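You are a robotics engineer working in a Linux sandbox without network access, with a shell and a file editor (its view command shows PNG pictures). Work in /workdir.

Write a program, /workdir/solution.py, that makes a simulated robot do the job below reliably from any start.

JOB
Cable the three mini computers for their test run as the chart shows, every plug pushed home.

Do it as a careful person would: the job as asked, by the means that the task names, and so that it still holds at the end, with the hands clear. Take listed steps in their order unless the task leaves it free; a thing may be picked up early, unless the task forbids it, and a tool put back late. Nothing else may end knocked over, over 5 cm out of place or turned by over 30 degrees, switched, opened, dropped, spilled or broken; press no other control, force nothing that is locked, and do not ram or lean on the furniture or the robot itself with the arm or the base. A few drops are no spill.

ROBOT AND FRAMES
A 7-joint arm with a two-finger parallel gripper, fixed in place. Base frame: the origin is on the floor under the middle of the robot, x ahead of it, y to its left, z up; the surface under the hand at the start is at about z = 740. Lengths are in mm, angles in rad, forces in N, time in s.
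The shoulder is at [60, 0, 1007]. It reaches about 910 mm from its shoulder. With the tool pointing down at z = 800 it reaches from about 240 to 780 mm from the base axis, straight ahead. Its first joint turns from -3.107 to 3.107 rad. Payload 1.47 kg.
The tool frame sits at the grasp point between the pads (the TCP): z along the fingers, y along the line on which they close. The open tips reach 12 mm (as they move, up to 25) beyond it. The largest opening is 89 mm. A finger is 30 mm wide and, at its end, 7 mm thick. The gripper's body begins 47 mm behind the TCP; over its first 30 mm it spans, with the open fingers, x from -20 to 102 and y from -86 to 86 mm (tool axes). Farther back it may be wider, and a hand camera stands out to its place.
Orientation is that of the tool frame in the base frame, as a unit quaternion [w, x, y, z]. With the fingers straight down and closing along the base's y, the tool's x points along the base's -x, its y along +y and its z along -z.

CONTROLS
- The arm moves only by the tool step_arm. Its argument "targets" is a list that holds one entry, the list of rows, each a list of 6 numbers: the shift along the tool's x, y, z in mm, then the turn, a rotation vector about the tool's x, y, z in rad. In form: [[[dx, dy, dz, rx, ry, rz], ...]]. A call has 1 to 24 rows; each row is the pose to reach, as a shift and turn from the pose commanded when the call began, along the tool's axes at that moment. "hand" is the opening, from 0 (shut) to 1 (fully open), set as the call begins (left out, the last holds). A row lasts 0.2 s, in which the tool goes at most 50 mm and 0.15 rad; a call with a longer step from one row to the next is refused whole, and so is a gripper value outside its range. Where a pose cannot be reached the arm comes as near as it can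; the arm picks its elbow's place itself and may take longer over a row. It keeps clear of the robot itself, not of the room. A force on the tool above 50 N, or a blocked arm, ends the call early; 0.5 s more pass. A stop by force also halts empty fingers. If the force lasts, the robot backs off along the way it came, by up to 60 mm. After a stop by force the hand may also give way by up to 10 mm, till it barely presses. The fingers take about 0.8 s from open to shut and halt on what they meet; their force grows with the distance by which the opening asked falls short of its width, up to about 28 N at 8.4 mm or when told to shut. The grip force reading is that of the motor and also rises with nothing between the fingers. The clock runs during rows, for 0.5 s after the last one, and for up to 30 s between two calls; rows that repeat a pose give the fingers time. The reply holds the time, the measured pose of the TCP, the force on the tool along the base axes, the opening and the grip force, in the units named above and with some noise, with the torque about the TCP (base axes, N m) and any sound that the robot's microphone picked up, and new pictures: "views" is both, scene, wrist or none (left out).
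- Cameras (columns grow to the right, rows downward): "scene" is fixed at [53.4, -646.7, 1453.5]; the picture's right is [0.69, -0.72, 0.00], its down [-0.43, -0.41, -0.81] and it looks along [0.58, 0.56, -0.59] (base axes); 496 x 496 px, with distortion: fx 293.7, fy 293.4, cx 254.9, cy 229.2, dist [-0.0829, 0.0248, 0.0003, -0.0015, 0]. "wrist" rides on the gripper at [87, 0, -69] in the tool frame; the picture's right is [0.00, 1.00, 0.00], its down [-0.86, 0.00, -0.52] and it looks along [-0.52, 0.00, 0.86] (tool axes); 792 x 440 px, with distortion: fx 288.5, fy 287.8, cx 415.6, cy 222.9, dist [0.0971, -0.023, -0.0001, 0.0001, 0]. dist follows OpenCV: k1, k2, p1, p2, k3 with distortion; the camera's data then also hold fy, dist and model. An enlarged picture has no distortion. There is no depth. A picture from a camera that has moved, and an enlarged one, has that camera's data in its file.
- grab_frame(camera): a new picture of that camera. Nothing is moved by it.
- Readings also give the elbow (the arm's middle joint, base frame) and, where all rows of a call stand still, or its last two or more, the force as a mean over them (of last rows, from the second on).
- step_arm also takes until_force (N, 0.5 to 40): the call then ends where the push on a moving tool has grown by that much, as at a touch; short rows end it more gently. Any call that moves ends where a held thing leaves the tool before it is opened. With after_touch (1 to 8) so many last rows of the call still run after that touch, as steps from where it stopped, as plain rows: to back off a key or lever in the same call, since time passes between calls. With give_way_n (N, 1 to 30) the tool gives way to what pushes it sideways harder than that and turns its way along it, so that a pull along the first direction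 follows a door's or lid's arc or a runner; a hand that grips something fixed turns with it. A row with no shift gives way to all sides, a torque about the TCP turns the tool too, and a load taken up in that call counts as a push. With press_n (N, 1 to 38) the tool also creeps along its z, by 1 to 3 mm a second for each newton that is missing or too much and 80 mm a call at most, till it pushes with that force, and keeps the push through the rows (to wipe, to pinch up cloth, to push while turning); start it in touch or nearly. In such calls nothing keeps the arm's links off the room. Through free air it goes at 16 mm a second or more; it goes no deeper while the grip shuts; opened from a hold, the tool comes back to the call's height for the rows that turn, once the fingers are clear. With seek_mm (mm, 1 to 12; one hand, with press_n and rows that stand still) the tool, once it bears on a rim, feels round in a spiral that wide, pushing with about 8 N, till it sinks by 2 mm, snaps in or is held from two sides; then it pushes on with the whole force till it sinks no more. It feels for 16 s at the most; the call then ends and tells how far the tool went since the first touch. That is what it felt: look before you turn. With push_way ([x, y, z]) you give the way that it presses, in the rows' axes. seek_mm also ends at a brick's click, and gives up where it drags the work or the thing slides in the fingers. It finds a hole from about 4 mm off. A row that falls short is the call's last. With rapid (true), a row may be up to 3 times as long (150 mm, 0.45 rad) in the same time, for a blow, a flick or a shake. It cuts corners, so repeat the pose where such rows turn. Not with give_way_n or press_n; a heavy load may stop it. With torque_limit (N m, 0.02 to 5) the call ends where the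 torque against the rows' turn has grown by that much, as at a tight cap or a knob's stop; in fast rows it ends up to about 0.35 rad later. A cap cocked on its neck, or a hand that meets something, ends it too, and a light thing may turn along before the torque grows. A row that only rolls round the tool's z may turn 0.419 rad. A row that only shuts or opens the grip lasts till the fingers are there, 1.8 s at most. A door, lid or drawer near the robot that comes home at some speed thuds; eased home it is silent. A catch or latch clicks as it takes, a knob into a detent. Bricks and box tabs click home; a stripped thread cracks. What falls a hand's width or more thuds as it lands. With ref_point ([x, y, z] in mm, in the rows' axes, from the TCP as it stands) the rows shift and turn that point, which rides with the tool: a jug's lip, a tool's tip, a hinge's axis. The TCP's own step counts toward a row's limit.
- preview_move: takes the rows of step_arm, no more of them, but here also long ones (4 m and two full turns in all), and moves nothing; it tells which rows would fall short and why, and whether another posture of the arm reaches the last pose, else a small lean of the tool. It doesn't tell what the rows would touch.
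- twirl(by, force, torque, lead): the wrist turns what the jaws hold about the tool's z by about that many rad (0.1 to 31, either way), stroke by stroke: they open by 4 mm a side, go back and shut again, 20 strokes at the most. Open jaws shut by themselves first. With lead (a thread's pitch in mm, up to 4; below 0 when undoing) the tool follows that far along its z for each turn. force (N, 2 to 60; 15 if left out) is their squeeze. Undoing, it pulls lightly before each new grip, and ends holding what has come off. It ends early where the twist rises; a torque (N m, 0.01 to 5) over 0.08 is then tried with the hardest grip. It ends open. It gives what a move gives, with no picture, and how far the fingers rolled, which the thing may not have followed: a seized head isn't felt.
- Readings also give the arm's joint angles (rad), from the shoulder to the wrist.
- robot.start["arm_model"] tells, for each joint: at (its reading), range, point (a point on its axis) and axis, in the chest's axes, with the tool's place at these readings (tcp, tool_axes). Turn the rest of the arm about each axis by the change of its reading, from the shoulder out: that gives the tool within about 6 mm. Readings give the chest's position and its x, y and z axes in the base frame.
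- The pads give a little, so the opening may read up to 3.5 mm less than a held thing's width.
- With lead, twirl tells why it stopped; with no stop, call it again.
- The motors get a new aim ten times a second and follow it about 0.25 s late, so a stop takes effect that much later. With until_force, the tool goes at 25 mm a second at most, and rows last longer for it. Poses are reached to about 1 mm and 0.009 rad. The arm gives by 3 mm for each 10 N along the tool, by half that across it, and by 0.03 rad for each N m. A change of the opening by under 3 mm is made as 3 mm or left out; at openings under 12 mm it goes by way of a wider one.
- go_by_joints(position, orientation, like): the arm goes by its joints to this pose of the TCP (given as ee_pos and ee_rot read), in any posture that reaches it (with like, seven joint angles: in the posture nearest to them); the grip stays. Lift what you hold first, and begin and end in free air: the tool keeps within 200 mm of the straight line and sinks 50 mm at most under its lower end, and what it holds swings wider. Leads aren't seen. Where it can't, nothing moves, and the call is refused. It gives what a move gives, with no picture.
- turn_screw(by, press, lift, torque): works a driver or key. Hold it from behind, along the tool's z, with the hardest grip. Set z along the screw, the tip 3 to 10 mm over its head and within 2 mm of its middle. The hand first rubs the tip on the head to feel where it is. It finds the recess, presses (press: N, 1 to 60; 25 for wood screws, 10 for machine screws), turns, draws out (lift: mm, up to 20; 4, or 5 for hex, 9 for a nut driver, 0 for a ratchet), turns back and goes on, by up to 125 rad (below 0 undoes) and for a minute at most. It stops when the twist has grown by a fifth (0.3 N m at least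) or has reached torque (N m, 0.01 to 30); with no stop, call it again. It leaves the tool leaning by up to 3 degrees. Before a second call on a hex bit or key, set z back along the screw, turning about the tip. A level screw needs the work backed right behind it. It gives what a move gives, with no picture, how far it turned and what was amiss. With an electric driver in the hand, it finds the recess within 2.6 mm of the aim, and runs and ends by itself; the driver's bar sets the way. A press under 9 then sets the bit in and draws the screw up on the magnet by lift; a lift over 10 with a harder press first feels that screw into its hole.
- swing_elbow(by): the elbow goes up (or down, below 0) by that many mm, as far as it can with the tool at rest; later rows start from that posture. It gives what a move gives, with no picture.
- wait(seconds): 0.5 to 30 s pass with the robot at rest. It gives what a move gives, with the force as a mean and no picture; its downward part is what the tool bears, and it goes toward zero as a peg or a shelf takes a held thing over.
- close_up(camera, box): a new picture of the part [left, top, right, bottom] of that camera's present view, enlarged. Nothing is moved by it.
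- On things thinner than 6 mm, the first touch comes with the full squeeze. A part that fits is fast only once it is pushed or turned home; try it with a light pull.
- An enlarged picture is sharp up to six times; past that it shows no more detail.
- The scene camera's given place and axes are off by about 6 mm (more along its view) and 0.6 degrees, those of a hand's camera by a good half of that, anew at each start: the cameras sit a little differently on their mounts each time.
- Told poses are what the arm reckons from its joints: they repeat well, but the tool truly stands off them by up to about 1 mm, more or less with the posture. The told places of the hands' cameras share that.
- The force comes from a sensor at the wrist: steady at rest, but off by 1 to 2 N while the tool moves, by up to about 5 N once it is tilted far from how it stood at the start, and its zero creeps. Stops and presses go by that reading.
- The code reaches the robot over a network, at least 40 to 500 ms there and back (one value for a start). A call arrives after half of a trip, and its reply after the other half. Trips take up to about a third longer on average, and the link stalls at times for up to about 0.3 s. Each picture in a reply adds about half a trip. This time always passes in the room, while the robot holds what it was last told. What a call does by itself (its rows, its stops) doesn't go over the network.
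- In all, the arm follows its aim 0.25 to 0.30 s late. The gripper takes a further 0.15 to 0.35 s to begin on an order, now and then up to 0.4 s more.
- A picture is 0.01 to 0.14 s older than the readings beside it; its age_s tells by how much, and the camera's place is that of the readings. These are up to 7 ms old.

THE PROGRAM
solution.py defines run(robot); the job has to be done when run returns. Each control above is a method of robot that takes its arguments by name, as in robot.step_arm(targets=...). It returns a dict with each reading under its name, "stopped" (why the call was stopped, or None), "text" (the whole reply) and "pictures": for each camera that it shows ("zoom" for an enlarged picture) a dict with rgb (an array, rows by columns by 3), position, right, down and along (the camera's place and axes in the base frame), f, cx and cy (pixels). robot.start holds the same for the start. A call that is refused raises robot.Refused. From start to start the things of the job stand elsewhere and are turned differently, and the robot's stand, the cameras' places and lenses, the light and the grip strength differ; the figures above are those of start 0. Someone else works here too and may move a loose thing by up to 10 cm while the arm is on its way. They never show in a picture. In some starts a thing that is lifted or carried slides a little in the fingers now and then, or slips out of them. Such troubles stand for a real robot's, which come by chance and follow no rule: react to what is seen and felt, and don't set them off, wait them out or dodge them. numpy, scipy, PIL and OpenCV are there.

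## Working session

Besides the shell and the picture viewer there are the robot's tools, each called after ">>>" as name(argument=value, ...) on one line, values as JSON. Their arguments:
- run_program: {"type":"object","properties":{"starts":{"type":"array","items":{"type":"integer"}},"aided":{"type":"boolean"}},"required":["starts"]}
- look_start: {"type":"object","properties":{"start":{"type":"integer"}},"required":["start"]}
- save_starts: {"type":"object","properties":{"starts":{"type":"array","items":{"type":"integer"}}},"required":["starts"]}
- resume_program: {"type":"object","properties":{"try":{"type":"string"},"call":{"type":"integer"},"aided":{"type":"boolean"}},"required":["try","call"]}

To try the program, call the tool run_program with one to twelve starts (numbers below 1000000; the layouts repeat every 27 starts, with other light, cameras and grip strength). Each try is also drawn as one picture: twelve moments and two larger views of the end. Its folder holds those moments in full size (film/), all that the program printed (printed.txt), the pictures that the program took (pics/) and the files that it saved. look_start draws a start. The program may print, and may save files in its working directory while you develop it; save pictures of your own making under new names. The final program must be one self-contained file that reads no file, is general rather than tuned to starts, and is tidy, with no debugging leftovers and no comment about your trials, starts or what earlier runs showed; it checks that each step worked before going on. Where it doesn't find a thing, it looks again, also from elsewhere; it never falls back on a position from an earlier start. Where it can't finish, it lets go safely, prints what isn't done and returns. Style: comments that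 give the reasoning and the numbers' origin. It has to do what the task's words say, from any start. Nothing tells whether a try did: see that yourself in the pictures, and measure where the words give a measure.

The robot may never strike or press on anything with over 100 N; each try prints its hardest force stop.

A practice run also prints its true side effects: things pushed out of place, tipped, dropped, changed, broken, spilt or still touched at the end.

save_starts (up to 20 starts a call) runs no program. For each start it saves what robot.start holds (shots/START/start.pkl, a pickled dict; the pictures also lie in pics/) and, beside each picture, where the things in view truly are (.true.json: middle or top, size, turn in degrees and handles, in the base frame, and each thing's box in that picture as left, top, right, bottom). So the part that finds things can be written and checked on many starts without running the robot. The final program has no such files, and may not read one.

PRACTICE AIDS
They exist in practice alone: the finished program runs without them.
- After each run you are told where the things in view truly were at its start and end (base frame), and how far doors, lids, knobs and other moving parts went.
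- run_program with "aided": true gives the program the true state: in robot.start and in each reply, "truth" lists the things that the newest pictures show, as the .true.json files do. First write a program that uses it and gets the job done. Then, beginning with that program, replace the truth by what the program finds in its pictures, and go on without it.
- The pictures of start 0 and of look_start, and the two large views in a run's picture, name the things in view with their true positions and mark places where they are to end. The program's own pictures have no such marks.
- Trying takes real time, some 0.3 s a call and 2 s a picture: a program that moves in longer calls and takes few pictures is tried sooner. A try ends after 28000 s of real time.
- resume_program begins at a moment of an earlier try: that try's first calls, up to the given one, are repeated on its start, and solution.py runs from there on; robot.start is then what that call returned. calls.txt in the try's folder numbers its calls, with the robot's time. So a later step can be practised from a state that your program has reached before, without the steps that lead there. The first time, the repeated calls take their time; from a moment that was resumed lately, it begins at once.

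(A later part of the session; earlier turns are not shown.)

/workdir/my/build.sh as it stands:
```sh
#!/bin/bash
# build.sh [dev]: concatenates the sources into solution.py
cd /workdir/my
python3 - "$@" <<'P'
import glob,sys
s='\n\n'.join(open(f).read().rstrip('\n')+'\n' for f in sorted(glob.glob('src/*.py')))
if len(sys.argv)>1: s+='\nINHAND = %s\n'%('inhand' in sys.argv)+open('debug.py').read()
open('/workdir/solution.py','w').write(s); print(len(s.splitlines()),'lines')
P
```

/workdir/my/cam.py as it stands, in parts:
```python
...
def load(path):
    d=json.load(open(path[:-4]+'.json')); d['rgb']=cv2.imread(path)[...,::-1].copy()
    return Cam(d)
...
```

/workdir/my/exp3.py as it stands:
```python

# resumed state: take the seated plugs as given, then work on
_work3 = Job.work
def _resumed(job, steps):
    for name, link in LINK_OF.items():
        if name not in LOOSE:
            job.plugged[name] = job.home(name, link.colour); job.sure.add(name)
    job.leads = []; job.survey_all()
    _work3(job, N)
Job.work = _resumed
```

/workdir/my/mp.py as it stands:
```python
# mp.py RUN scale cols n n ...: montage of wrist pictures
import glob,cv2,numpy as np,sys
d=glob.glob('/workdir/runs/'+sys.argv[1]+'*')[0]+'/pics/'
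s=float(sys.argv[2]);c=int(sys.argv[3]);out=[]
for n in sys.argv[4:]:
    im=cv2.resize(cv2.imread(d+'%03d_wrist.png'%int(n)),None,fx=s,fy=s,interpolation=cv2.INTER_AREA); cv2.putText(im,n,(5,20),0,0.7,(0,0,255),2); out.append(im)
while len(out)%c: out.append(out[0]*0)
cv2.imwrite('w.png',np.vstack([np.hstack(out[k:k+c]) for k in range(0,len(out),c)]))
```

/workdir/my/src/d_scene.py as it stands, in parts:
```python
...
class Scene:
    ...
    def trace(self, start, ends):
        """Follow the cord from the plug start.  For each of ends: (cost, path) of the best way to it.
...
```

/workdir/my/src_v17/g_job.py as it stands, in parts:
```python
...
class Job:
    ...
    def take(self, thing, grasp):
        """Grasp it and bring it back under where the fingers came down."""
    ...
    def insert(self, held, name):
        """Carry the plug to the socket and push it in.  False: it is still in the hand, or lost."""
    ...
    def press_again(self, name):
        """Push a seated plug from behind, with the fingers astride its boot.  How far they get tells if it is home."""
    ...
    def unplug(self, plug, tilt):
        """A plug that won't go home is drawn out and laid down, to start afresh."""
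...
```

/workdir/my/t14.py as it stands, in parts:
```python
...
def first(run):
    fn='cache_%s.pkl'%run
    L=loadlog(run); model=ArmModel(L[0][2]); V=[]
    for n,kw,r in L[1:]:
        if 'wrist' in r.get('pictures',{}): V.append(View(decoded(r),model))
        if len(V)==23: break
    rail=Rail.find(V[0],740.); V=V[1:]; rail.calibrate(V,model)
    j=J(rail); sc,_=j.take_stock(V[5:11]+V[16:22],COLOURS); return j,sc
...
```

View /workdir/my/w1.png

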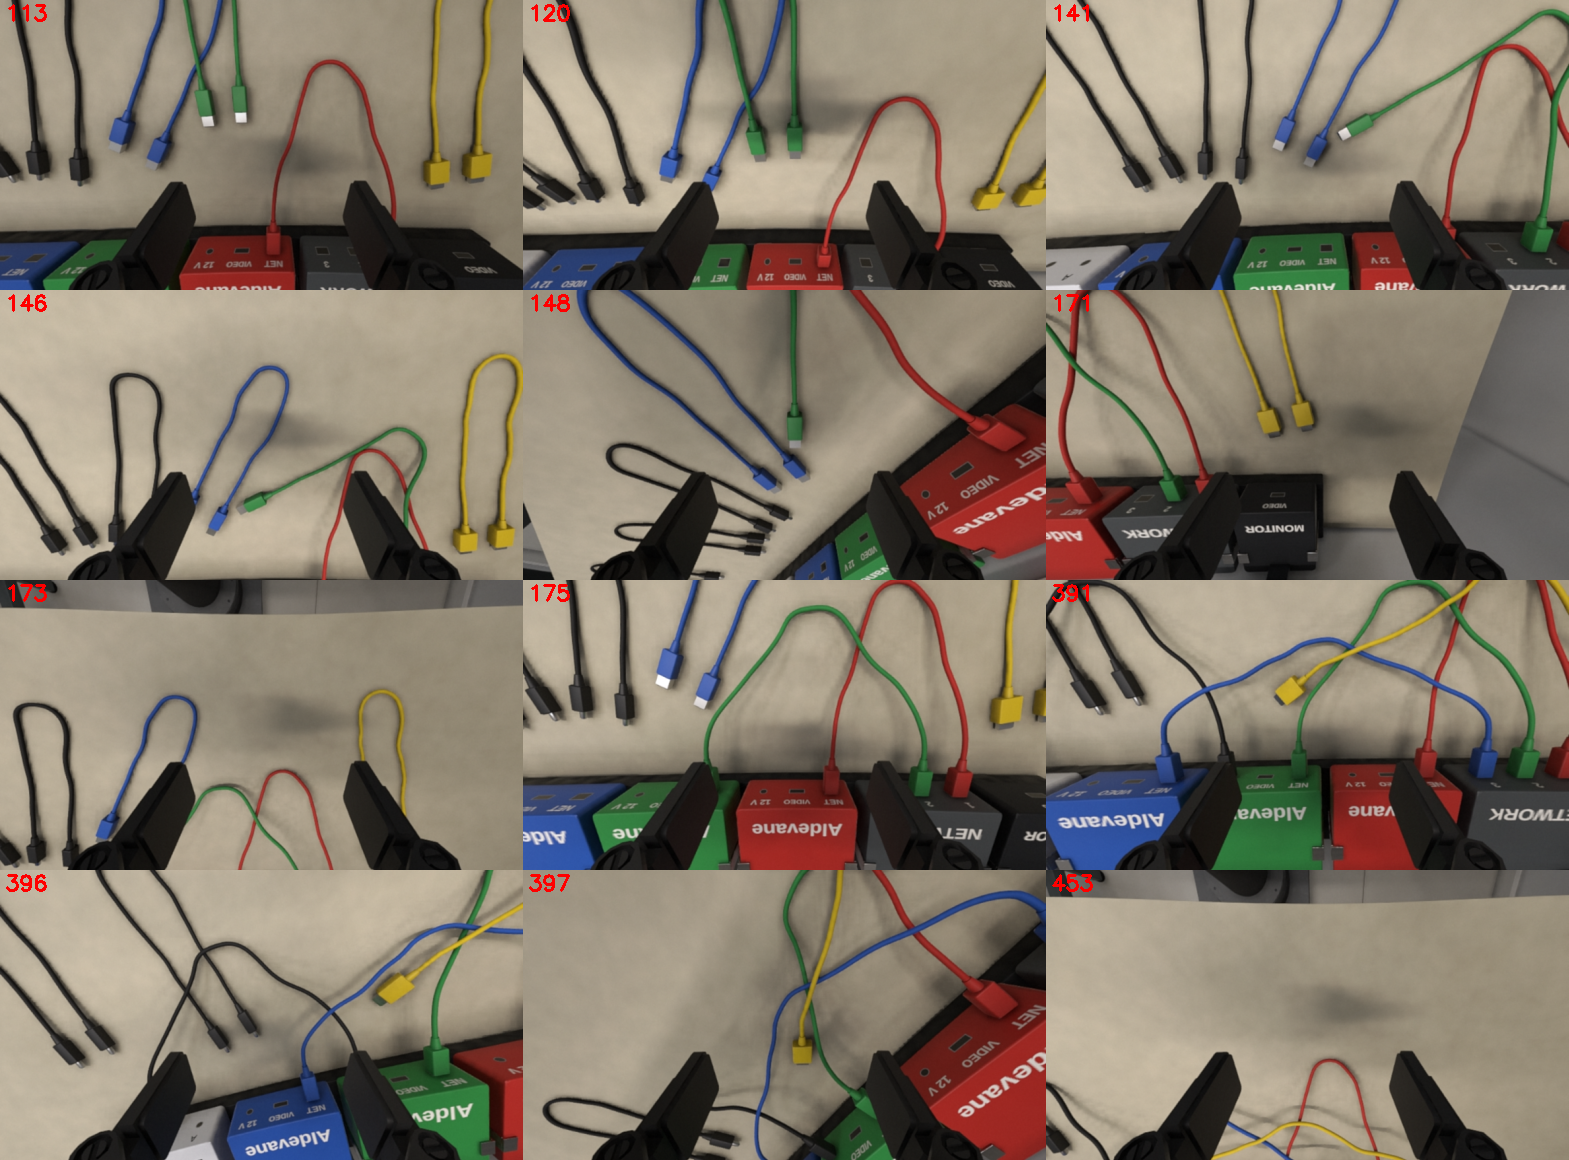

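View /workdir/my/w.png

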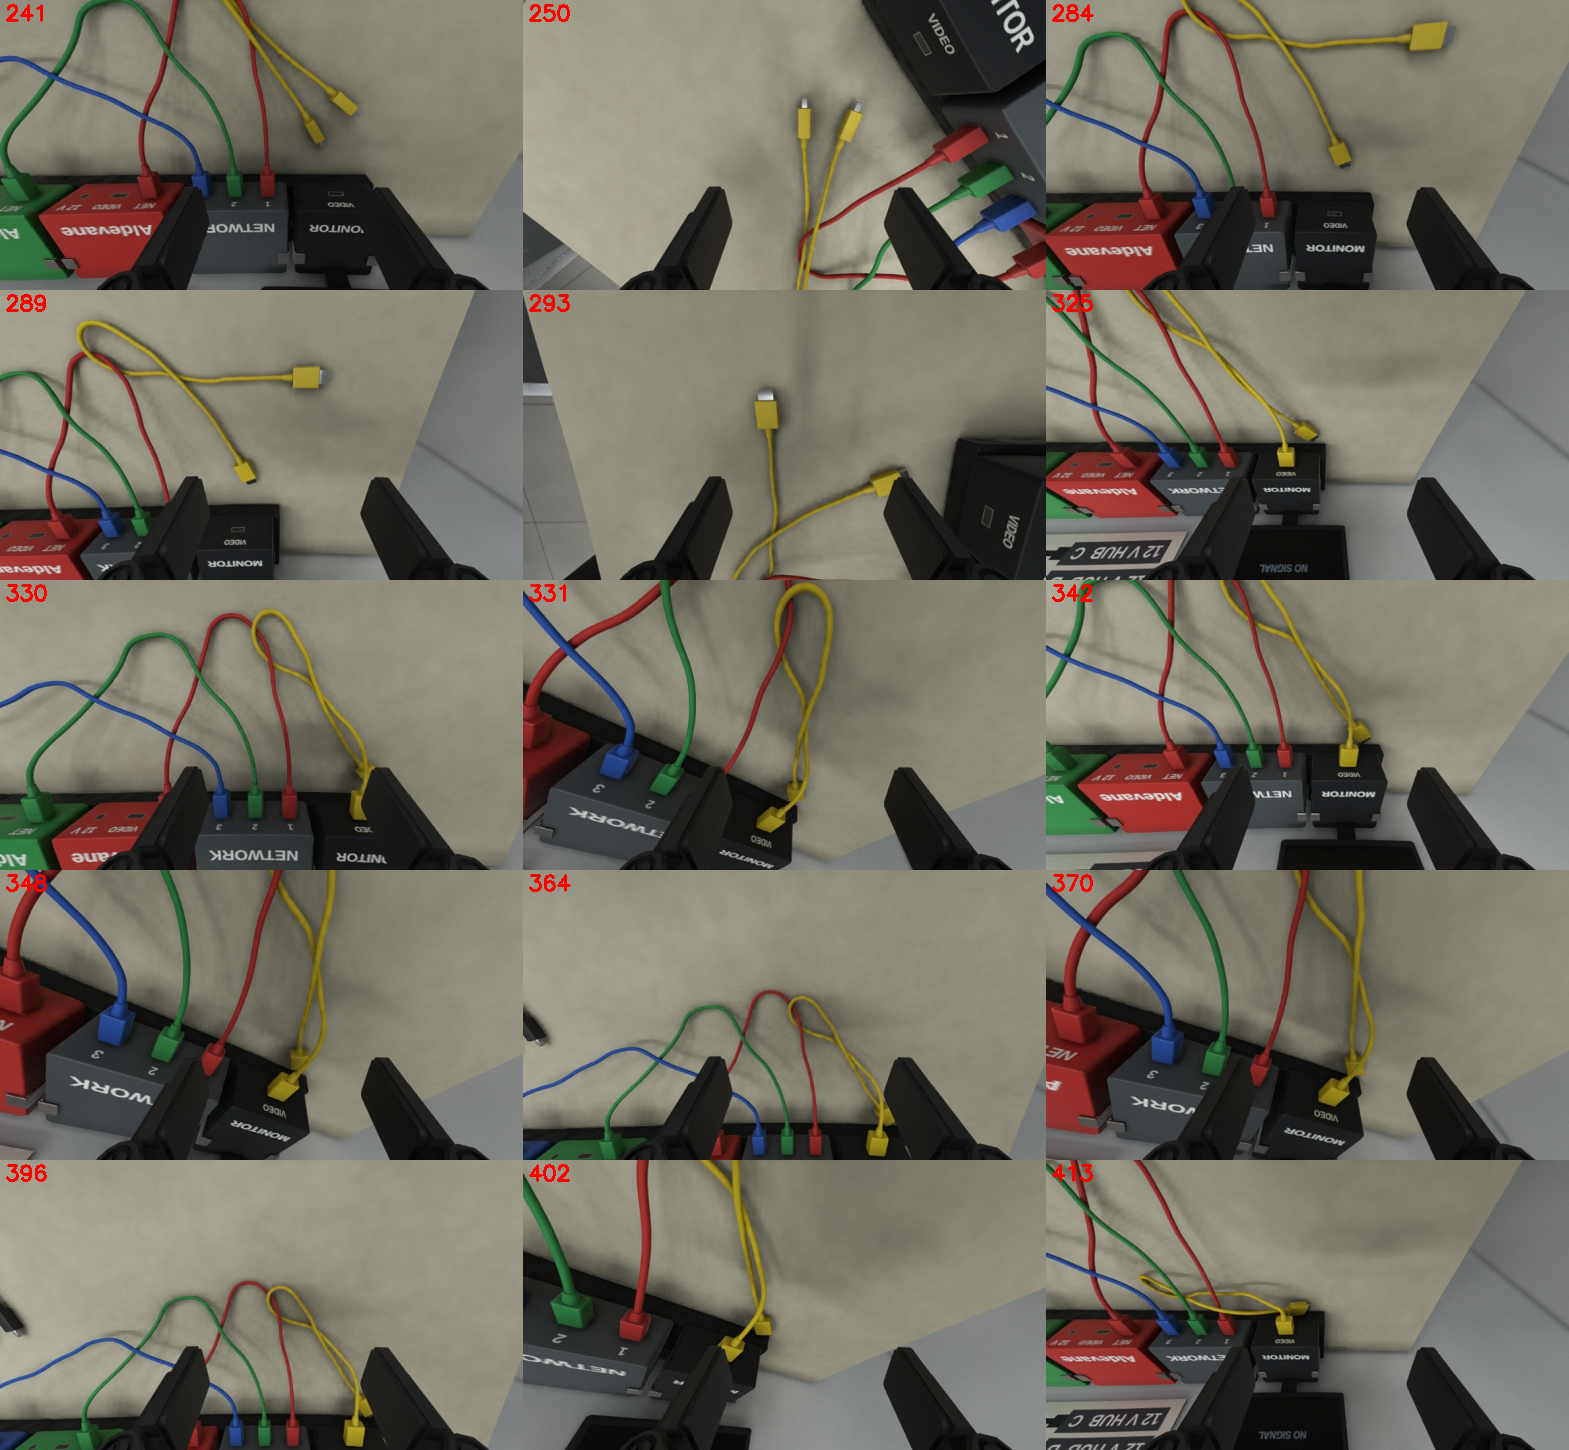

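```bash
cd /workdir/my; cat debug.py; cat st.py; grep -l "press_again" /workdir/runs/0{2,3}*/trace.txt | wc -l; grep -c "^insert" /workdir/runs/0{2,3}*/trace.txt | awk -F: '{s+=$2} END {print s}'; for f in $(grep -l "press_again" /workdir/runs/0{2,3}*/trace.txt); do echo $f $(grep -o "^press_again([^)]*)" $f | tr '\n' ' ') $(grep -c "^unplug" $f) $(grep -o "END snaps=[0-9]*" $f); done
```

```text
# ================================================================ development only
import pickle, time, traceback
np.set_printoptions(suppress=True, precision=2, linewidth=200)
_PAL = np.array([(90,90,90),(235,235,235),(0,200,230),(40,40,220),(40,170,40),(220,90,30),(0,0,0)], np.uint8)
_NAMES = '? bench yellow red green blue black'.split()
class _Tap:
    def __init__(s, robot):
        s.r = robot; s.start = robot.start; s.Refused = robot.Refused; s.n = 0
        s.f = open('log.pkl', 'wb'); s.t = open('trace.txt', 'w'); s.dump('start', {}, robot.start); s.depth = 0; s.clock = 0
    def dump(s, name, kw, r):
        r = dict(r); r['pictures'] = {k: dict(p, rgb=cv2.imencode('.png', np.ascontiguousarray(p['rgb']), [cv2.IMWRITE_PNG_COMPRESSION, 1])[1]) for k, p in r.get('pictures', {}).items()}
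        pickle.dump((name, kw, r), s.f); s.f.flush()
    def say(s, *a):
        print(*a, file=s.t, flush=True)
    def __getattr__(s, name):
        def call(**kw):
            r = getattr(s.r, name)(**kw); s.n += 1; s.dump(name, kw, r)
            if 'seek_mm' in kw: _event('seek')
            s.snaps = getattr(s, '__dict__').get('snaps', 0) + ('snap' in r.get('text', '').partition('heard')[2][:30])
            if 'pop' in r.get('text', '').partition('heard')[2][:30]: _event('POP')
            if 'ee_pos' in r:
                s.clock = r['clock']
                extra = [l[:70] for l in r['text'].splitlines() if l.startswith(('heard', 'the tool went', 'stops so'))]
                s.say('      #%d %.0fs' % (s.n, r['clock']), name[:4], {k: (round(v, 2) if isinstance(v, float) else v) for k, v in kw.items() if k in ('hand', 'until_force', 'seek_mm', 'press_n')},
                      r['ee_pos'], 'F', r['force'], 'op', r['opening'], 'j', r['joint angles'][0], r['joint angles'][6], 'REACH' * ('out of reach' in r['text']), (r['stopped'] or '')[:60], *extra)
            return r
        return call
def _topview(sc, k=2):
    c = sc.cells; occ = np.zeros(c.shape, bool); occ[tuple(np.rint((sc.obstacles[0] - sc.origin) / sc.CELL).astype(int).T)] = True
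    top = c.shape[2] - 1 - occ[..., ::-1].argmax(-1)
    lab = np.where(occ.any(-1), np.take_along_axis(c, top[..., None], -1)[..., 0], np.where(c[..., 2] > 0, 1, 0))
    im = _PAL[lab].astype(float); h = np.where(occ.any(-1), top, 0)[..., None] / 30.
    im = (im * (1 - h) + h * np.array([255, 0, 255])).astype(np.uint8)
    im = cv2.resize(im[::-1, ::-1], None, fx=k, fy=k, interpolation=cv2.INTER_NEAREST)
    def px(p):
        p = np.asarray(p, float); i = (p[..., :2] - sc.origin[:2]) / sc.CELL[:2]
        return np.stack([(c.shape[1] - 0.5 - i[..., 1]) * k, (c.shape[0] - 0.5 - i[..., 0]) * k], -1).round().astype(np.int32)
    return im, px
def _drawplug(im, px, p, col=(255, 0, 255)):
    c = np.array([(1, 1), (1, -1), (-1, -1), (-1, 1)]) * p.half[:2] @ p.axes[:, :2].T + p.centre
    cv2.polylines(im, [px(c)], True, col, 1); cv2.line(im, tuple(map(int, px(p.centre))), tuple(map(int, px(p.centre + 24 * p.axes[:, 0]))), col, 1)
    cv2.putText(im, '%.2f' % p.score, tuple(map(int, px(p.centre + 32 * p.axes[:, 0]) + [-12, 0])), 0, 0.4, col, 1)
def _show(x):
    if isinstance(x, Plug): return '<%s %s y%.0f p%.0f r%.0f s%.2f %s>' % (_NAMES[x.colour], x.centre.round(1), *np.degrees([x.yaw, x.pitch, x.roll]), x.score, x.socket or 'SIDE' * x.on_side)
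    if isinstance(x, Grasp): return '<grasp c%.1f b%.0f %s t%.2f %s e%s>' % (x.cost, x.back, x.gaps, x.tilt, 'shallow' * x.shallow + 'FLIP' * x.flipped, x.entry[:2].round())
    if isinstance(x, Lead): return 'Lead(%s %s n%d)' % (_show(x.ends[0]), _show(x.ends[1]), len(x.path))
    if isinstance(x, Link): return x.left + '-' + x.right
    if isinstance(x, Scene): return 'scene'
    if isinstance(x, float): return '%.2f' % x
    if isinstance(x, np.ndarray): return str(x.round(1)) if x.size < 10 else 'array'
    if isinstance(x, (tuple, list)): return '(' + ', '.join(map(_show, x)) + ')' if not (x and isinstance(x[0], View)) else '%d views' % len(x)
    return str(x)[:40]
_TAP = None; _EVENTS = []; _IM = [None]
def _hook(cls, name, after=None):
    f = getattr(cls, name)
    def g(self, *a, **k):
        t = time.process_time(); r = f(self, *a, **k)
        _TAP.say('%s%s -> %s [%.1fs]' % (name, _show(a), _show(r), time.process_time() - t))
        if after: after(self, a, r)
        return r
    setattr(cls, name, g)
def _stock(job, a, r):
    sc, found = r; im, px = _topview(sc, 2 if len(a) > 2 else 1.5)
    for lead in found:
        cv2.polylines(im, [px(lead.path)], False, (255, 255, 0), 1)
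        for p in lead.ends: _drawplug(im, px, p)
    name = 'top_%03d.png' % _TAP.n; cv2.putText(im, name[:-4], (4, 14), 0, 0.5, (0, 255, 255), 1); cv2.imwrite(name, im); _IM[0] = im, px, name
def _drawgrasp(job, thing, g):
    im, px, name = _IM[0]; tcp, tool = g.pose(thing, job.rail.bench); w = g.opening(thing) / 2
    for e, col in ((g.entry, (0, 200, 200)), (0, (0, 128, 255))):
        for s in (1, -1):
            cv2.polylines(im, [px(np.array([(15, s * w, TIP), (15, s * (w + 8), TIP), (-15, s * (w + 8), TIP), (-15, s * w, TIP)]) @ tool.T + tcp + e)], True, col, 1)
    cv2.putText(im, _show(g), (4, 30), 0, 0.45, (0, 255, 255), 1); cv2.imwrite(name, im)
def _event(text): _EVENTS.append('%s@%d' % (text, _TAP.n))
_hook(Job, 'take_stock', _stock)
_hook(Job, 'best_option', lambda j, a, r: r and _drawgrasp(j, r.plug, r.grasp))
_hook(Job, 'take', lambda j, a, r: (_drawgrasp(j, *a), r or _event('take-fail')))
_hook(Job, 'pick', lambda j, a, r: (a[0].side or _event('flip'), r or _event('pick-fail')))
_hook(Job, 'insert', lambda j, a, r: r or _event('insert-fail'))
for _n in ('pull_out', 'put_down', 'survey_all', 'press_again', 'unplug', 'recover'): _hook(Job, _n, lambda j, a, r, n=_n: _event(n))
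for _n in ('choose', 'push_home', 'is_buried', 'prepare', 'enter', 'is_caught'): _hook(Job, _n)
_hook(Job, 'inspect', lambda j, a, r: (_TAP.say('doubtful', j.doubtful), j.doubtful and _event('doubt:' + ','.join(j.doubtful))))
_hook(Rail, 'calibrate')
_hook(Job, 'tipping_pose', lambda j, a, r: _event('tip' if r else 'no-tip'))
_work = Job.work
def _work2(job, steps):
    _work(job, steps); _event('END snaps=%d' % _TAP.snaps)
    face, green = job.rail.state[:2]; job.turn_to(-200)
    views = [job.look_from(face - dx, green + dy, h).label(job.rail) for dx, dy, h in ((110, 20, 228), (240, -40, 250), (150, -130, 228), (260, -230, 250), (110, -280, 228), (200, -350, 228))]
    sc = Scene(views, job.rail, (face - 300, green - 420), (face + 10, green + 160)); im, px = _topview(sc, 1); out = []
    hubs = [job.home('HUB ' + k, BLACK) for k in 'ABC']
    for c, col in (('RED', (0, 0, 255)), ('GREEN', (0, 200, 0)), ('BLUE', (255, 100, 0))):
        r = sc.trace(job.home(c + ' 12V', BLACK), hubs); k = int(np.argmin([x[0] for x in r])); out.append('%s%.0f' % ('ABC'[k], r[k][0]))
        if r[k][1] is not None: cv2.polylines(im, [px(r[k][1])], False, col, 1)
    cv2.imwrite('final.png', im); _EVENTS.append('black:' + ','.join(out))
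Job.work = _work2
_run = run
def run(robot):
    global _TAP
    _TAP = _Tap(robot); _EVENTS.clear()
    try: _run(_TAP)
    except Exception:
        _TAP.say(traceback.format_exc()); print(traceback.format_exc()[-900:])
    print('calls', _TAP.n, 'clock', _TAP.clock, *_EVENTS)
# st.py RUN a b: compact story: leads found, options, handles
import sys,re,glob
d=glob.glob('/workdir/runs/'+sys.argv[1]+'*')[0]; a,b=int(sys.argv[2]),int(sys.argv[3]); n=0
def sh(l):
    l=re.sub(r'(\d)\.\d+(?=[ \]])',r'\1',l); l=re.sub(r'(\d)\.(?=[ \]])',r'\1',l); l=re.sub(r' p-?\d r-?\d ',' ',l); l=re.sub(r' +',' ',l).replace('[ ','[').replace(' ]',']').replace(' >','>')
    l=re.sub(r'<(\w)\w+ \[[^\]]*\] y\S+ s\S+ ([A-Z][A-Z0-9 ]+)>',lambda m:m[0] if 'SIDE' in m[2] else '<'+m[2]+'>',l)
    return re.sub(r' \[\d+\.\ds\]$','',l)
for l in open(d+'/trace.txt'):
    m=re.match(r'\s+#(\d+)',l); l=l.rstrip()
    if m: n=int(m[1]); continue
    if not a<=n<=b: continue
    if l.startswith('take_stock'):
        t=l[l.index('(scene, (')+9:]; leads=re.findall(r'Lead\((.*?n\d+)\)',t)
        if '(2, 3' in l and len(leads)>2: print(n,'ALL',len(leads),'leads')
        else: print(n,'ALL' if '(2, 3' in l else 'near',*map(sh,leads))
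    elif l.startswith('choose'): print(n,'==',l[l.index('-> (')+4:].split(',')[0])
    elif l.startswith('best_option'): print(n,'  opt',sh(l[l.index('scene) ->')+9:])[:110])
    elif l.startswith('take('): print(n,'  take',sh(l[5:l.index(') ->')])[:90],'FAIL'*('-> None' in l))
    elif l.startswith('is_buried') and 'True' in l: print(n,'  buried')
    elif l.startswith(('insert','pull_out','recover','put_down','press_again','inspect','unplug')): print(n,' ',l[:l.index('(')],re.sub(r' \[.*','',l.rpartition('->')[2]))
36
1039
/workdir/runs/022_start52/trace.txt press_again(NETWORK 2) press_again(HUB B) press_again(GREEN VIDEO) 0
/workdir/runs/023_start59/trace.txt press_again(HUB A) press_again(RED 12V) 0
/workdir/runs/023_start62/trace.txt press_again(GREEN VIDEO) press_again(HUB B) press_again(HUB A) 0
/workdir/runs/023_start64/trace.txt press_again(HUB C) 0
/workdir/runs/024_start112/trace.txt press_again(NETWORK 2) press_again(NETWORK 3) press_again(HUB C) press_again(GREEN VIDEO) press_again(MONITOR VIDEO) press_again(HUB A) press_again(RED 12V) press_again(GREEN NET) 0
/workdir/runs/024_start65/trace.txt press_again(HUB C) press_again(RED 12V) press_again(HUB B) press_again(HUB A) press_again(HUB B) press_again(RED 12V) 1
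/workdir/runs/024_start66/trace.txt press_again(RED 12V) 0
/workdir/runs/024_start68/trace.txt press_again(RED 12V) press_again(MONITOR VIDEO) 0
/workdir/runs/024_start89/trace.txt press_again(HUB A) press_again(MONITOR VIDEO) 0
/workdir/runs/027_start75/trace.txt press_again(GREEN VIDEO) 0
/workdir/runs/027_start92/trace.txt press_again(HUB A) press_again(BLUE 12V) 0
/workdir/runs/031_start92/trace.txt press_again(GREEN 12V) 0
/workdir/runs/032_start166/trace.txt press_again(NETWORK 3) press_again(HUB A) 0
/workdir/runs/032_start77/trace.txt press_again(MONITOR VIDEO) 0
/workdir/runs/032_start78/trace.txt press_again(RED NET) 0
/workdir/runs/032_start79/trace.txt press_again(HUB A) 0
/workdir/runs/032_start81/trace.txt press_again(MONITOR VIDEO) 0
/workdir/runs/033_start193/trace.txt press_again(NETWORK 2) press_again(RED 12V) 0
/workdir/runs/033_start88/trace.txt press_again(NETWORK 3) 0
/workdir/runs/033_start90/trace.txt press_again(NETWORK 2) 0
/workdir/runs/033_start91/trace.txt press_again(HUB A) 0
/workdir/runs/033_start97/trace.txt press_again(HUB B) 0
/workdir/runs/035_start102/trace.txt press_again(GREEN NET) press_again(BLUE NET) press_again(GREEN VIDEO) 1
/workdir/runs/035_start123/trace.txt press_again(NETWORK 3) 0
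/workdir/runs/035_start127/trace.txt press_again(GREEN NET) press_again(RED NET) 0
/workdir/runs/035_start156/trace.txt press_again(BLUE NET) press_again(GREEN VIDEO) 0
/workdir/runs/035_start247/trace.txt press_again(BLUE 12V) 0
/workdir/runs/035_start274/trace.txt press_again(NETWORK 2) 0
/workdir/runs/036_start220/trace.txt press_again(NETWORK 3) 0
/workdir/runs/036_start247/trace.txt press_again(NETWORK 3) press_again(RED 12V) press_again(NETWORK 2) 1
/workdir/runs/036_start274/trace.txt press_again(BLUE NET) 0
/workdir/runs/037_start220/trace.txt press_again(BLUE NET) press_again(NETWORK 3) press_again(RED NET) 0
/workdir/runs/037_start274/trace.txt press_again(BLUE NET) press_again(NETWORK 2) 0
/workdir/runs/038_start301/trace.txt press_again(NETWORK 3) press_again(RED 12V) press_again(GREEN NET) 0
/workdir/runs/038_start328/trace.txt press_again(NETWORK 3) 0
/workdir/runs/038_start355/trace.txt press_again(BLUE NET) press_again(NETWORK 3) 0
```

```bash
cd /workdir/my; cat > snaps.py <<'P'
# snaps.py glob: for each press_again, had a snap been heard for that socket (in insert / in press)?
import re,glob,sys,os
for f in sorted(sum((glob.glob('/workdir/runs/'+g+'*/trace.txt') for g in sys.argv[1:]),[])):
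    snap=0; state={}; out=[]
    for l in open(f):
        if l.startswith('      #'):
            n=int(re.match(r'\s+#(\d+)',l)[1]); snap+= 'snap' in l
            if 'pop' in l: out.append('POP@%d'%n)
        elif l.startswith('insert('):
            name=re.search(r', ([A-Z][A-Z0-9 ]+)\) ->',l)[1]; state[name]='S' if snap else 'n'; snap=0
        elif l.startswith('unplug('): out.append('UNPLUG')
        elif l.startswith('press_again('):
            name=l[12:l.index(')')]; state[name]=state.get(name,'?')+('S' if snap else 'n'); snap=0; out.append('%s:%s@%d'%(name,state[name],n))
    if out: print(f.split('/')[-2],*out)
P
python3 snaps.py 02 03
```

```text
022_start52 NETWORK 2:Sn@143 HUB B:Sn@453 GREEN VIDEO:Sn@553
023_start59 HUB A:Sn@471 RED 12V:Sn@489
023_start62 GREEN VIDEO:nS@318 HUB B:Sn@744 HUB A:Sn@764
023_start64 HUB C:Sn@539
024_start112 NETWORK 2:nS@178 NETWORK 3:nn@301 HUB C:Sn@613 GREEN VIDEO:Sn@778 MONITOR VIDEO:Sn@799 HUB A:Sn@943 RED 12V:Sn@1094 GREEN NET:Sn@1265
024_start65 POP@742 UNPLUG HUB C:Sn@748 RED 12V:Sn@770 HUB B:Sn@787 HUB A:Sn@982 HUB B:Snn@999 RED 12V:Snn@1194
024_start66 RED 12V:Sn@454
024_start68 RED 12V:nS@491 MONITOR VIDEO:Sn@580
024_start89 HUB A:Sn@552 MONITOR VIDEO:Sn@572
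027_start75 GREEN VIDEO:nS@526
027_start92 HUB A:nS@375 BLUE 12V:nS@590
031_start92 GREEN 12V:nS@169
032_start166 NETWORK 3:nS@320 HUB A:nS@562
032_start77 MONITOR VIDEO:nS@386
032_start78 RED NET:nS@306
032_start79 HUB A:nS@820
032_start81 MONITOR VIDEO:nS@240
033_start193 NETWORK 2:Sn@197 RED 12V:nS@481
033_start88 NETWORK 3:nS@298
033_start90 NETWORK 2:nS@136
033_start91 HUB A:nS@349
033_start97 HUB B:nS@450
035_start102 GREEN NET:nS@177 BLUE NET:Sn@275 UNPLUG GREEN VIDEO:nn@1076
035_start123 NETWORK 3:Sn@372
035_start127 GREEN NET:Sn@109 RED NET:Sn@683
035_start156 BLUE NET:nS@292 GREEN VIDEO:nS@566
035_start247 BLUE 12V:nS@479
035_start274 NETWORK 2:nS@190
036_start220 NETWORK 3:nS@180
036_start247 NETWORK 3:nS@175 RED 12V:nS@305 UNPLUG NETWORK 2:nn@537
036_start274 BLUE NET:nS@76
037_start220 BLUE NET:nS@75 NETWORK 3:nS@121 RED NET:nS@637
037_start274 BLUE NET:nS@72 NETWORK 2:nS@360
038_start301 NETWORK 3:nS@100 RED 12V:nS@413 GREEN NET:nS@581
038_start328 NETWORK 3:nS@106
038_start355 BLUE NET:Sn@78 NETWORK 3:nS@127
```

```bash
cd /workdir/my; cat mkres.py; cat mkexp.sh; cat /workdir/runs/040_start131/pics/241_wrist.json; echo; ls /workdir/runs/040_start131; sed -n 205,300p /workdir/runs/040_start131/calls.txt | awk '{printf "%s:%s%s ", $1,$2,($4=="step_arm"?"":"J")}'
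```

```text
# mkres.py RUN "LOOSE names comma separated" N : build for resuming RUN, with its own calibration injected
exec(open('/workdir/my/off.py').read())
import subprocess
d=glob.glob('/workdir/runs/'+sys.argv[1]+'*')[0]
f=open(d+'/log.pkl','rb'); rs=[]
while len([r for r in rs if r['pictures'].get('wrist')])<24:
    n,kw,r=pickle.load(f)
    for p in r['pictures'].values(): p['rgb']=cv2.imdecode(p['rgb'],1)
    rs.append(r)
m=ArmModel(rs[0]); V=[View(r,m) for r in rs[1:] if r['pictures'].get('wrist')]
rail=Rail.find(V[0],740.); print(rail.calibrate(V[1:],m), rail.state)
subprocess.run(['./build.sh','dev'])
open('/workdir/solution.py','a').write(open('exp3.py').read()+f'''
LOOSE={sys.argv[2].split(',')!r}; N={sys.argv[3]}
def _prep(job):
    job.rail=Rail(0,0,{rail.bench}); job.rail.state=np.array({rail.state.tolist()}); job.arm.model.errors=np.array({m.errors.tolist()})
    job.arm.note(job.arm.reply); job.arm.take_side(job.arm.side, anew=True); return True
Job.prepare=_prep
''')
#!/bin/bash
# mkexp.sh FILE "extra line": dev build + experiment, for resumed states
cd /workdir/my; ./build.sh dev; (cat $1; echo "$2") >> ../solution.py
sed -i 's/for x, y in ((380, 0), (340, -60), (420, 60), (400, -130)):/for x, y in ((400, -130), (380, 0), (340, -60), (420, 60)):/' ../solution.py
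{"position": [534.5, 362.0, 967.6], "right": [0.0029, 1.0, -0.0019], "down": [0.9011, -0.0018, 0.4335], "along": [0.4335, -0.003, -0.9011], "f": 288.5, "cx": 415.6, "cy": 222.9, "fy": 287.8, "dist": [0.0971, -0.023, -0.0001, 0.0001, 0], "model": "radial", "age_s": 0.044}
calls.txt
film
film.png
pics
printed.txt
solution.py
205:553.6J 206:557.6 207:559.9 208:563.3 209:565.7 210:567.1 211:570.9 212:574.6 213:577.7 214:580.3 215:581.7 216:584.0 217:587.7 218:589.0 219:591.8 220:595.3J 221:598.7 222:601.6 223:604.8 224:608.1 225:611.3 226:614.6 227:616.3 228:624.0J 229:627.5 230:630.9 231:634.0 232:637.4 233:640.5 234:643.8 235:649.2 236:656.8J 237:660.5 238:663.2 239:665.5 240:667.9 241:670.4 242:673.2 243:679.2 244:683.2J 245:687.8 246:689.7 247:693.2 248:695.5 249:697.9 250:699.3 251:700.3 252:702.8 253:706.8 254:712.4 255:714.7 256:717.4 257:719.0 258:720.7 259:722.4 260:723.9 261:725.1 262:742.1 263:743.7 264:745.5 265:747.4 266:749.0 267:750.3 268:751.7 269:754.0 270:755.2 271:756.8 272:759.6 273:763.3 274:769.2J 275:772.8 276:775.4 277:777.7 278:780.5 279:783.4 280:786.3 281:794.1 282:796.4 283:799.2 284:803.2 285:804.8 286:806.0 287:807.5 288:808.8 289:810.0 290:814.2 291:817.4 292:819.9 293:822.5 294:824.8 295:827.3 296:829.9 297:836.7 298:838.7 299:841.5 300:843.6 
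```

```bash
cd /workdir/my; cat > streaks.py <<'P'
# streaks.py globs: per link, runs of fruitless steps (B = begun)
import re,glob,sys,collections
for f in sorted(sum((glob.glob('/workdir/runs/'+g+'*/trace.txt') for g in sys.argv[1:]),[])):
    cur=None; st=collections.defaultdict(str); out=[]; beg={}; n=0; first={}
    for l in open(f):
        if l.startswith('      #'): n=int(re.match(r'\s+#(\d+)',l)[1])
        elif l.startswith('choose'):
            cur=l[l.index('-> (')+4:].split(',')[0]; st[cur]+=' .'; first.setdefault(cur,n)
            beg[cur]=bool(re.search(r's\S+ (?!SIDE)[A-Z][A-Z0-9 ]+>',l))
        elif l.startswith('take('): st[cur]+=('c' if ' s0.00' in l.split('grasp')[0] else 'p')+'!'*('-> None' in l)
        elif l.startswith('put_down'): st[cur]+='d'
        elif l.startswith('insert(') and '-> True' in l:
            if st[cur].count('.')>3: out.append('   %s %s @%d:%s OK'%('B' if beg[cur] else '-',cur,first[cur],st[cur]))
            del st[cur], first[cur]
    for k,v in st.items():
        if v.count('.')>3: out.append('   %s %s @%d:%s FAIL'%('B' if beg[k] else '-',k,first[k],v))
    if out: print(f.split('/')[-2]); print('\n'.join(out))
P
python3 streaks.py 032 033 035 037 038
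```

```text
032_start119
   - GREEN 12V-HUB B @346: .c .c . .c .c .p OK
032_start166
   B RED 12V-HUB A @562: . . .c . . .c . .p OK
   B NETWORK 3-BLUE NET @320: .p! .p! .c .c .p! .p! .c! .c FAIL
032_start78
   - MONITOR VIDEO-GREEN VIDEO @177: .c .c .p! .c .c! .p OK
   B BLUE 12V-HUB C @486: .c . . .c! . . .c! . . .c .p OK
032_start79
   - RED 12V-HUB A @403: .c .c .pd .c .c .p! .c .c! .p OK
032_start80
   - MONITOR VIDEO-GREEN VIDEO @234: .c .c .pd . . .c . . .c .c .c .p OK
032_start81
   B GREEN 12V-HUB B @468: .c .c! . .c .p! .p! .c .p OK
033_start193
   B RED 12V-HUB A @481: .c! .pd .p! .p! .c! .p! .p! .c! .pd .pd .pd .pd .pd .pd .pd .pd .pd .pd .pd .pd .pd .pd .pd .pd . . .c . . .c! .pd .pd .p! .pd .p! . .c .c! .pd .p! .c .p! .p! .c .pd FAIL
035_start102
   B MONITOR VIDEO-GREEN VIDEO @473: . .p! .c! .p! .c .c! .p! .c! .c .p! .c .c .pd .c .p OK
   B NETWORK 3-BLUE NET @275: .c .p! .p! .c! .pd .pd .pd .pd .p! . . . . . . . . . . . . . . . .c .p! .pd .pd .pd .p! .p! .p! FAIL
035_start127
   B NETWORK 1-RED NET @152: .pd .p! .c! .c! .p! .c .c .p OK
035_start129
   B NETWORK 3-BLUE NET @226: . . .c .c .p! .p! .c! .p! .p OK
   B MONITOR VIDEO-GREEN VIDEO @465: .p! .p! . .c .c! . .c .c! . .c .c .p! .c .c .p OK
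035_start156
   B NETWORK 3-BLUE NET @292: . .c .c! .pd .pd . . .c .c! .p OK
035_start220
   - RED 12V-HUB A @296: .c! .c! . .c .c! .p! .c .c .p OK
   B RED 12V-HUB A @797: .pd .p! .c .p! .c .p! .c .p! .c .p! .c .p! . .c! .p! .c! .p! .c! .p! .c .p! .c .p! .p! .c .c .p! .c .pd .pd .c .pd .pd .pd .pd .pd .c! FAIL
035_start247
   - RED 12V-HUB A @303: . . .c . . . . . . . . .c . . .c .c .p OK
   - NETWORK 3-BLUE NET @175: .c! .c .p! .c .pd .pd .c! .p! .pd .pd .pd .pd .pd .pd .pd .c .pd .pd .pd .pd .pd .pd .pd FAIL
035_start274
   B GREEN 12V-HUB B @658: .c .p! .c .p OK
   B NETWORK 3-BLUE NET @267: .c! .c .p! .c! .p! .p! . .c! . .c! .c! . .c! . . . . . . .c! .c! . .c! .c! . .c! .c! . .c! .c! . . .c! .c! .c! . . . .c! . . .c! . . . .c! FAIL
037_start156
   B NETWORK 1-RED NET @195: .c . . .c .p OK
   - NETWORK 2-GREEN NET @391: .c . . .c .c .c .p OK
037_start220
   B NETWORK 2-GREEN NET @256: .c .c . .c .c .p! FAIL
   - GREEN 12V-HUB B @448: .c . .pd .c .c . .c .c . .c . . .c FAIL
037_start274
   - NETWORK 2-GREEN NET @177: .c .c! . .c .c .p OK
   - GREEN 12V-HUB B @550: . . .c .c .c .p OK
   B NETWORK 2-GREEN NET @360: .pd .c .pd .pd .pd .pd .pd .pd FAIL
038_start301
   B RED 12V-HUB A @164: . . .c . .c .p OK
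038_start328
   - NETWORK 2-GREEN NET @183: .c .c! . .c .c .p OK
   B NETWORK 2-GREEN NET @320: .c .c .pd .pd .c .c . .c .c! .p! .c! .c .p! .c .p! .p! .p! .p! .p! .c .p OK
038_start355
   B NETWORK 2-GREEN NET @290: .c .c! . .c! .c . . . .c . . .c . . .c! . . . . . .c . . .c! . . .c . FAIL
```

```bash
cd /workdir/my; ls /workdir/runs/040_start128/pics | grep png | sed 's/_wrist.png//' | awk '$1>455' | tr '\n' ' '; python3 - <<'P'
import glob,json
d='/workdir/runs/040_start128/pics/'
for f in sorted(glob.glob(d+'*wrist.json'),key=lambda f:int(f.split('/')[-1].split('_')[0])):
    n=int(f.split('/')[-1].split('_')[0]); p=json.load(open(f))['position']
    if n>455 and p[2]<945: print(n,[round(v) for v in p],end='; ')
P
```

```text
459 460 461 462 463 464 465 484 485 486 487 488 489 490 502 503 504 505 506 507 509 520 521 522 523 524 525 526 538 539 540 541 542 543 544 545 546 547 548 549 550 561 562 563 564 565 566 569 570 571 572 573 574 577 578 579 580 581 583 584 585 586 587 588 589 590 591 592 593 594 595 597 606 607 609 610 611 612 613 614 615 616 617 618 619 620 621 622 623 624 625 626 627 628 629 630 633 634 636 637 638 639 642 643 644 645 646 647 648 649 650 651 652 653 654 655 656 657 658 659 660 661 662 664 665 666 669 670 671 672 673 674 675 676 677 678 681 682 683 684 685 686 687 688 689 690 691 693 694 695 696 697 698 699 700 701 702 703 704 705 706 707 708 709 712 713 714 715 716 717 720 728 729 730 731 732 733 736 737 738 739 740 741 744 745 746 747 748 749 750 751 752 754 755 756 757 758 759 760 761 762 763 764 765 766 767 768 771 772 773 774 775 776 779 780 781 782 783 784 785 787 788 789 790 791 792 793 794 795 796 797 798 799 800 801 802 803 806 807 808 809 810 811 812 813 814 815 818 819 820 822 823 824 825 826 827 828 829 830 831 832 833 834 835 836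 837 838 839 840 841 842 843 844 845 846 849 850 851 852 853 854 857 867 868 869 870 871 872 874 895 896 897 898 901 903 904 905 465 [306, -451, 908]; 490 [364, -335, 908]; 509 [426, -281, 908]; 526 [397, -302, 879]; 550 [342, -279, 908]; 597 [278, -387, 908]; 720 [64, -325, 886]; 857 [138, -338, 907]; 874 [370, -483, 908]; 
```

```bash
cd /workdir/my; python3 mp.py 040_start128 0.66 3 461 465 486 490 504 509 522 526 546 550 592 597 611 720 730 857 869 874
```

```text
(no output)
```

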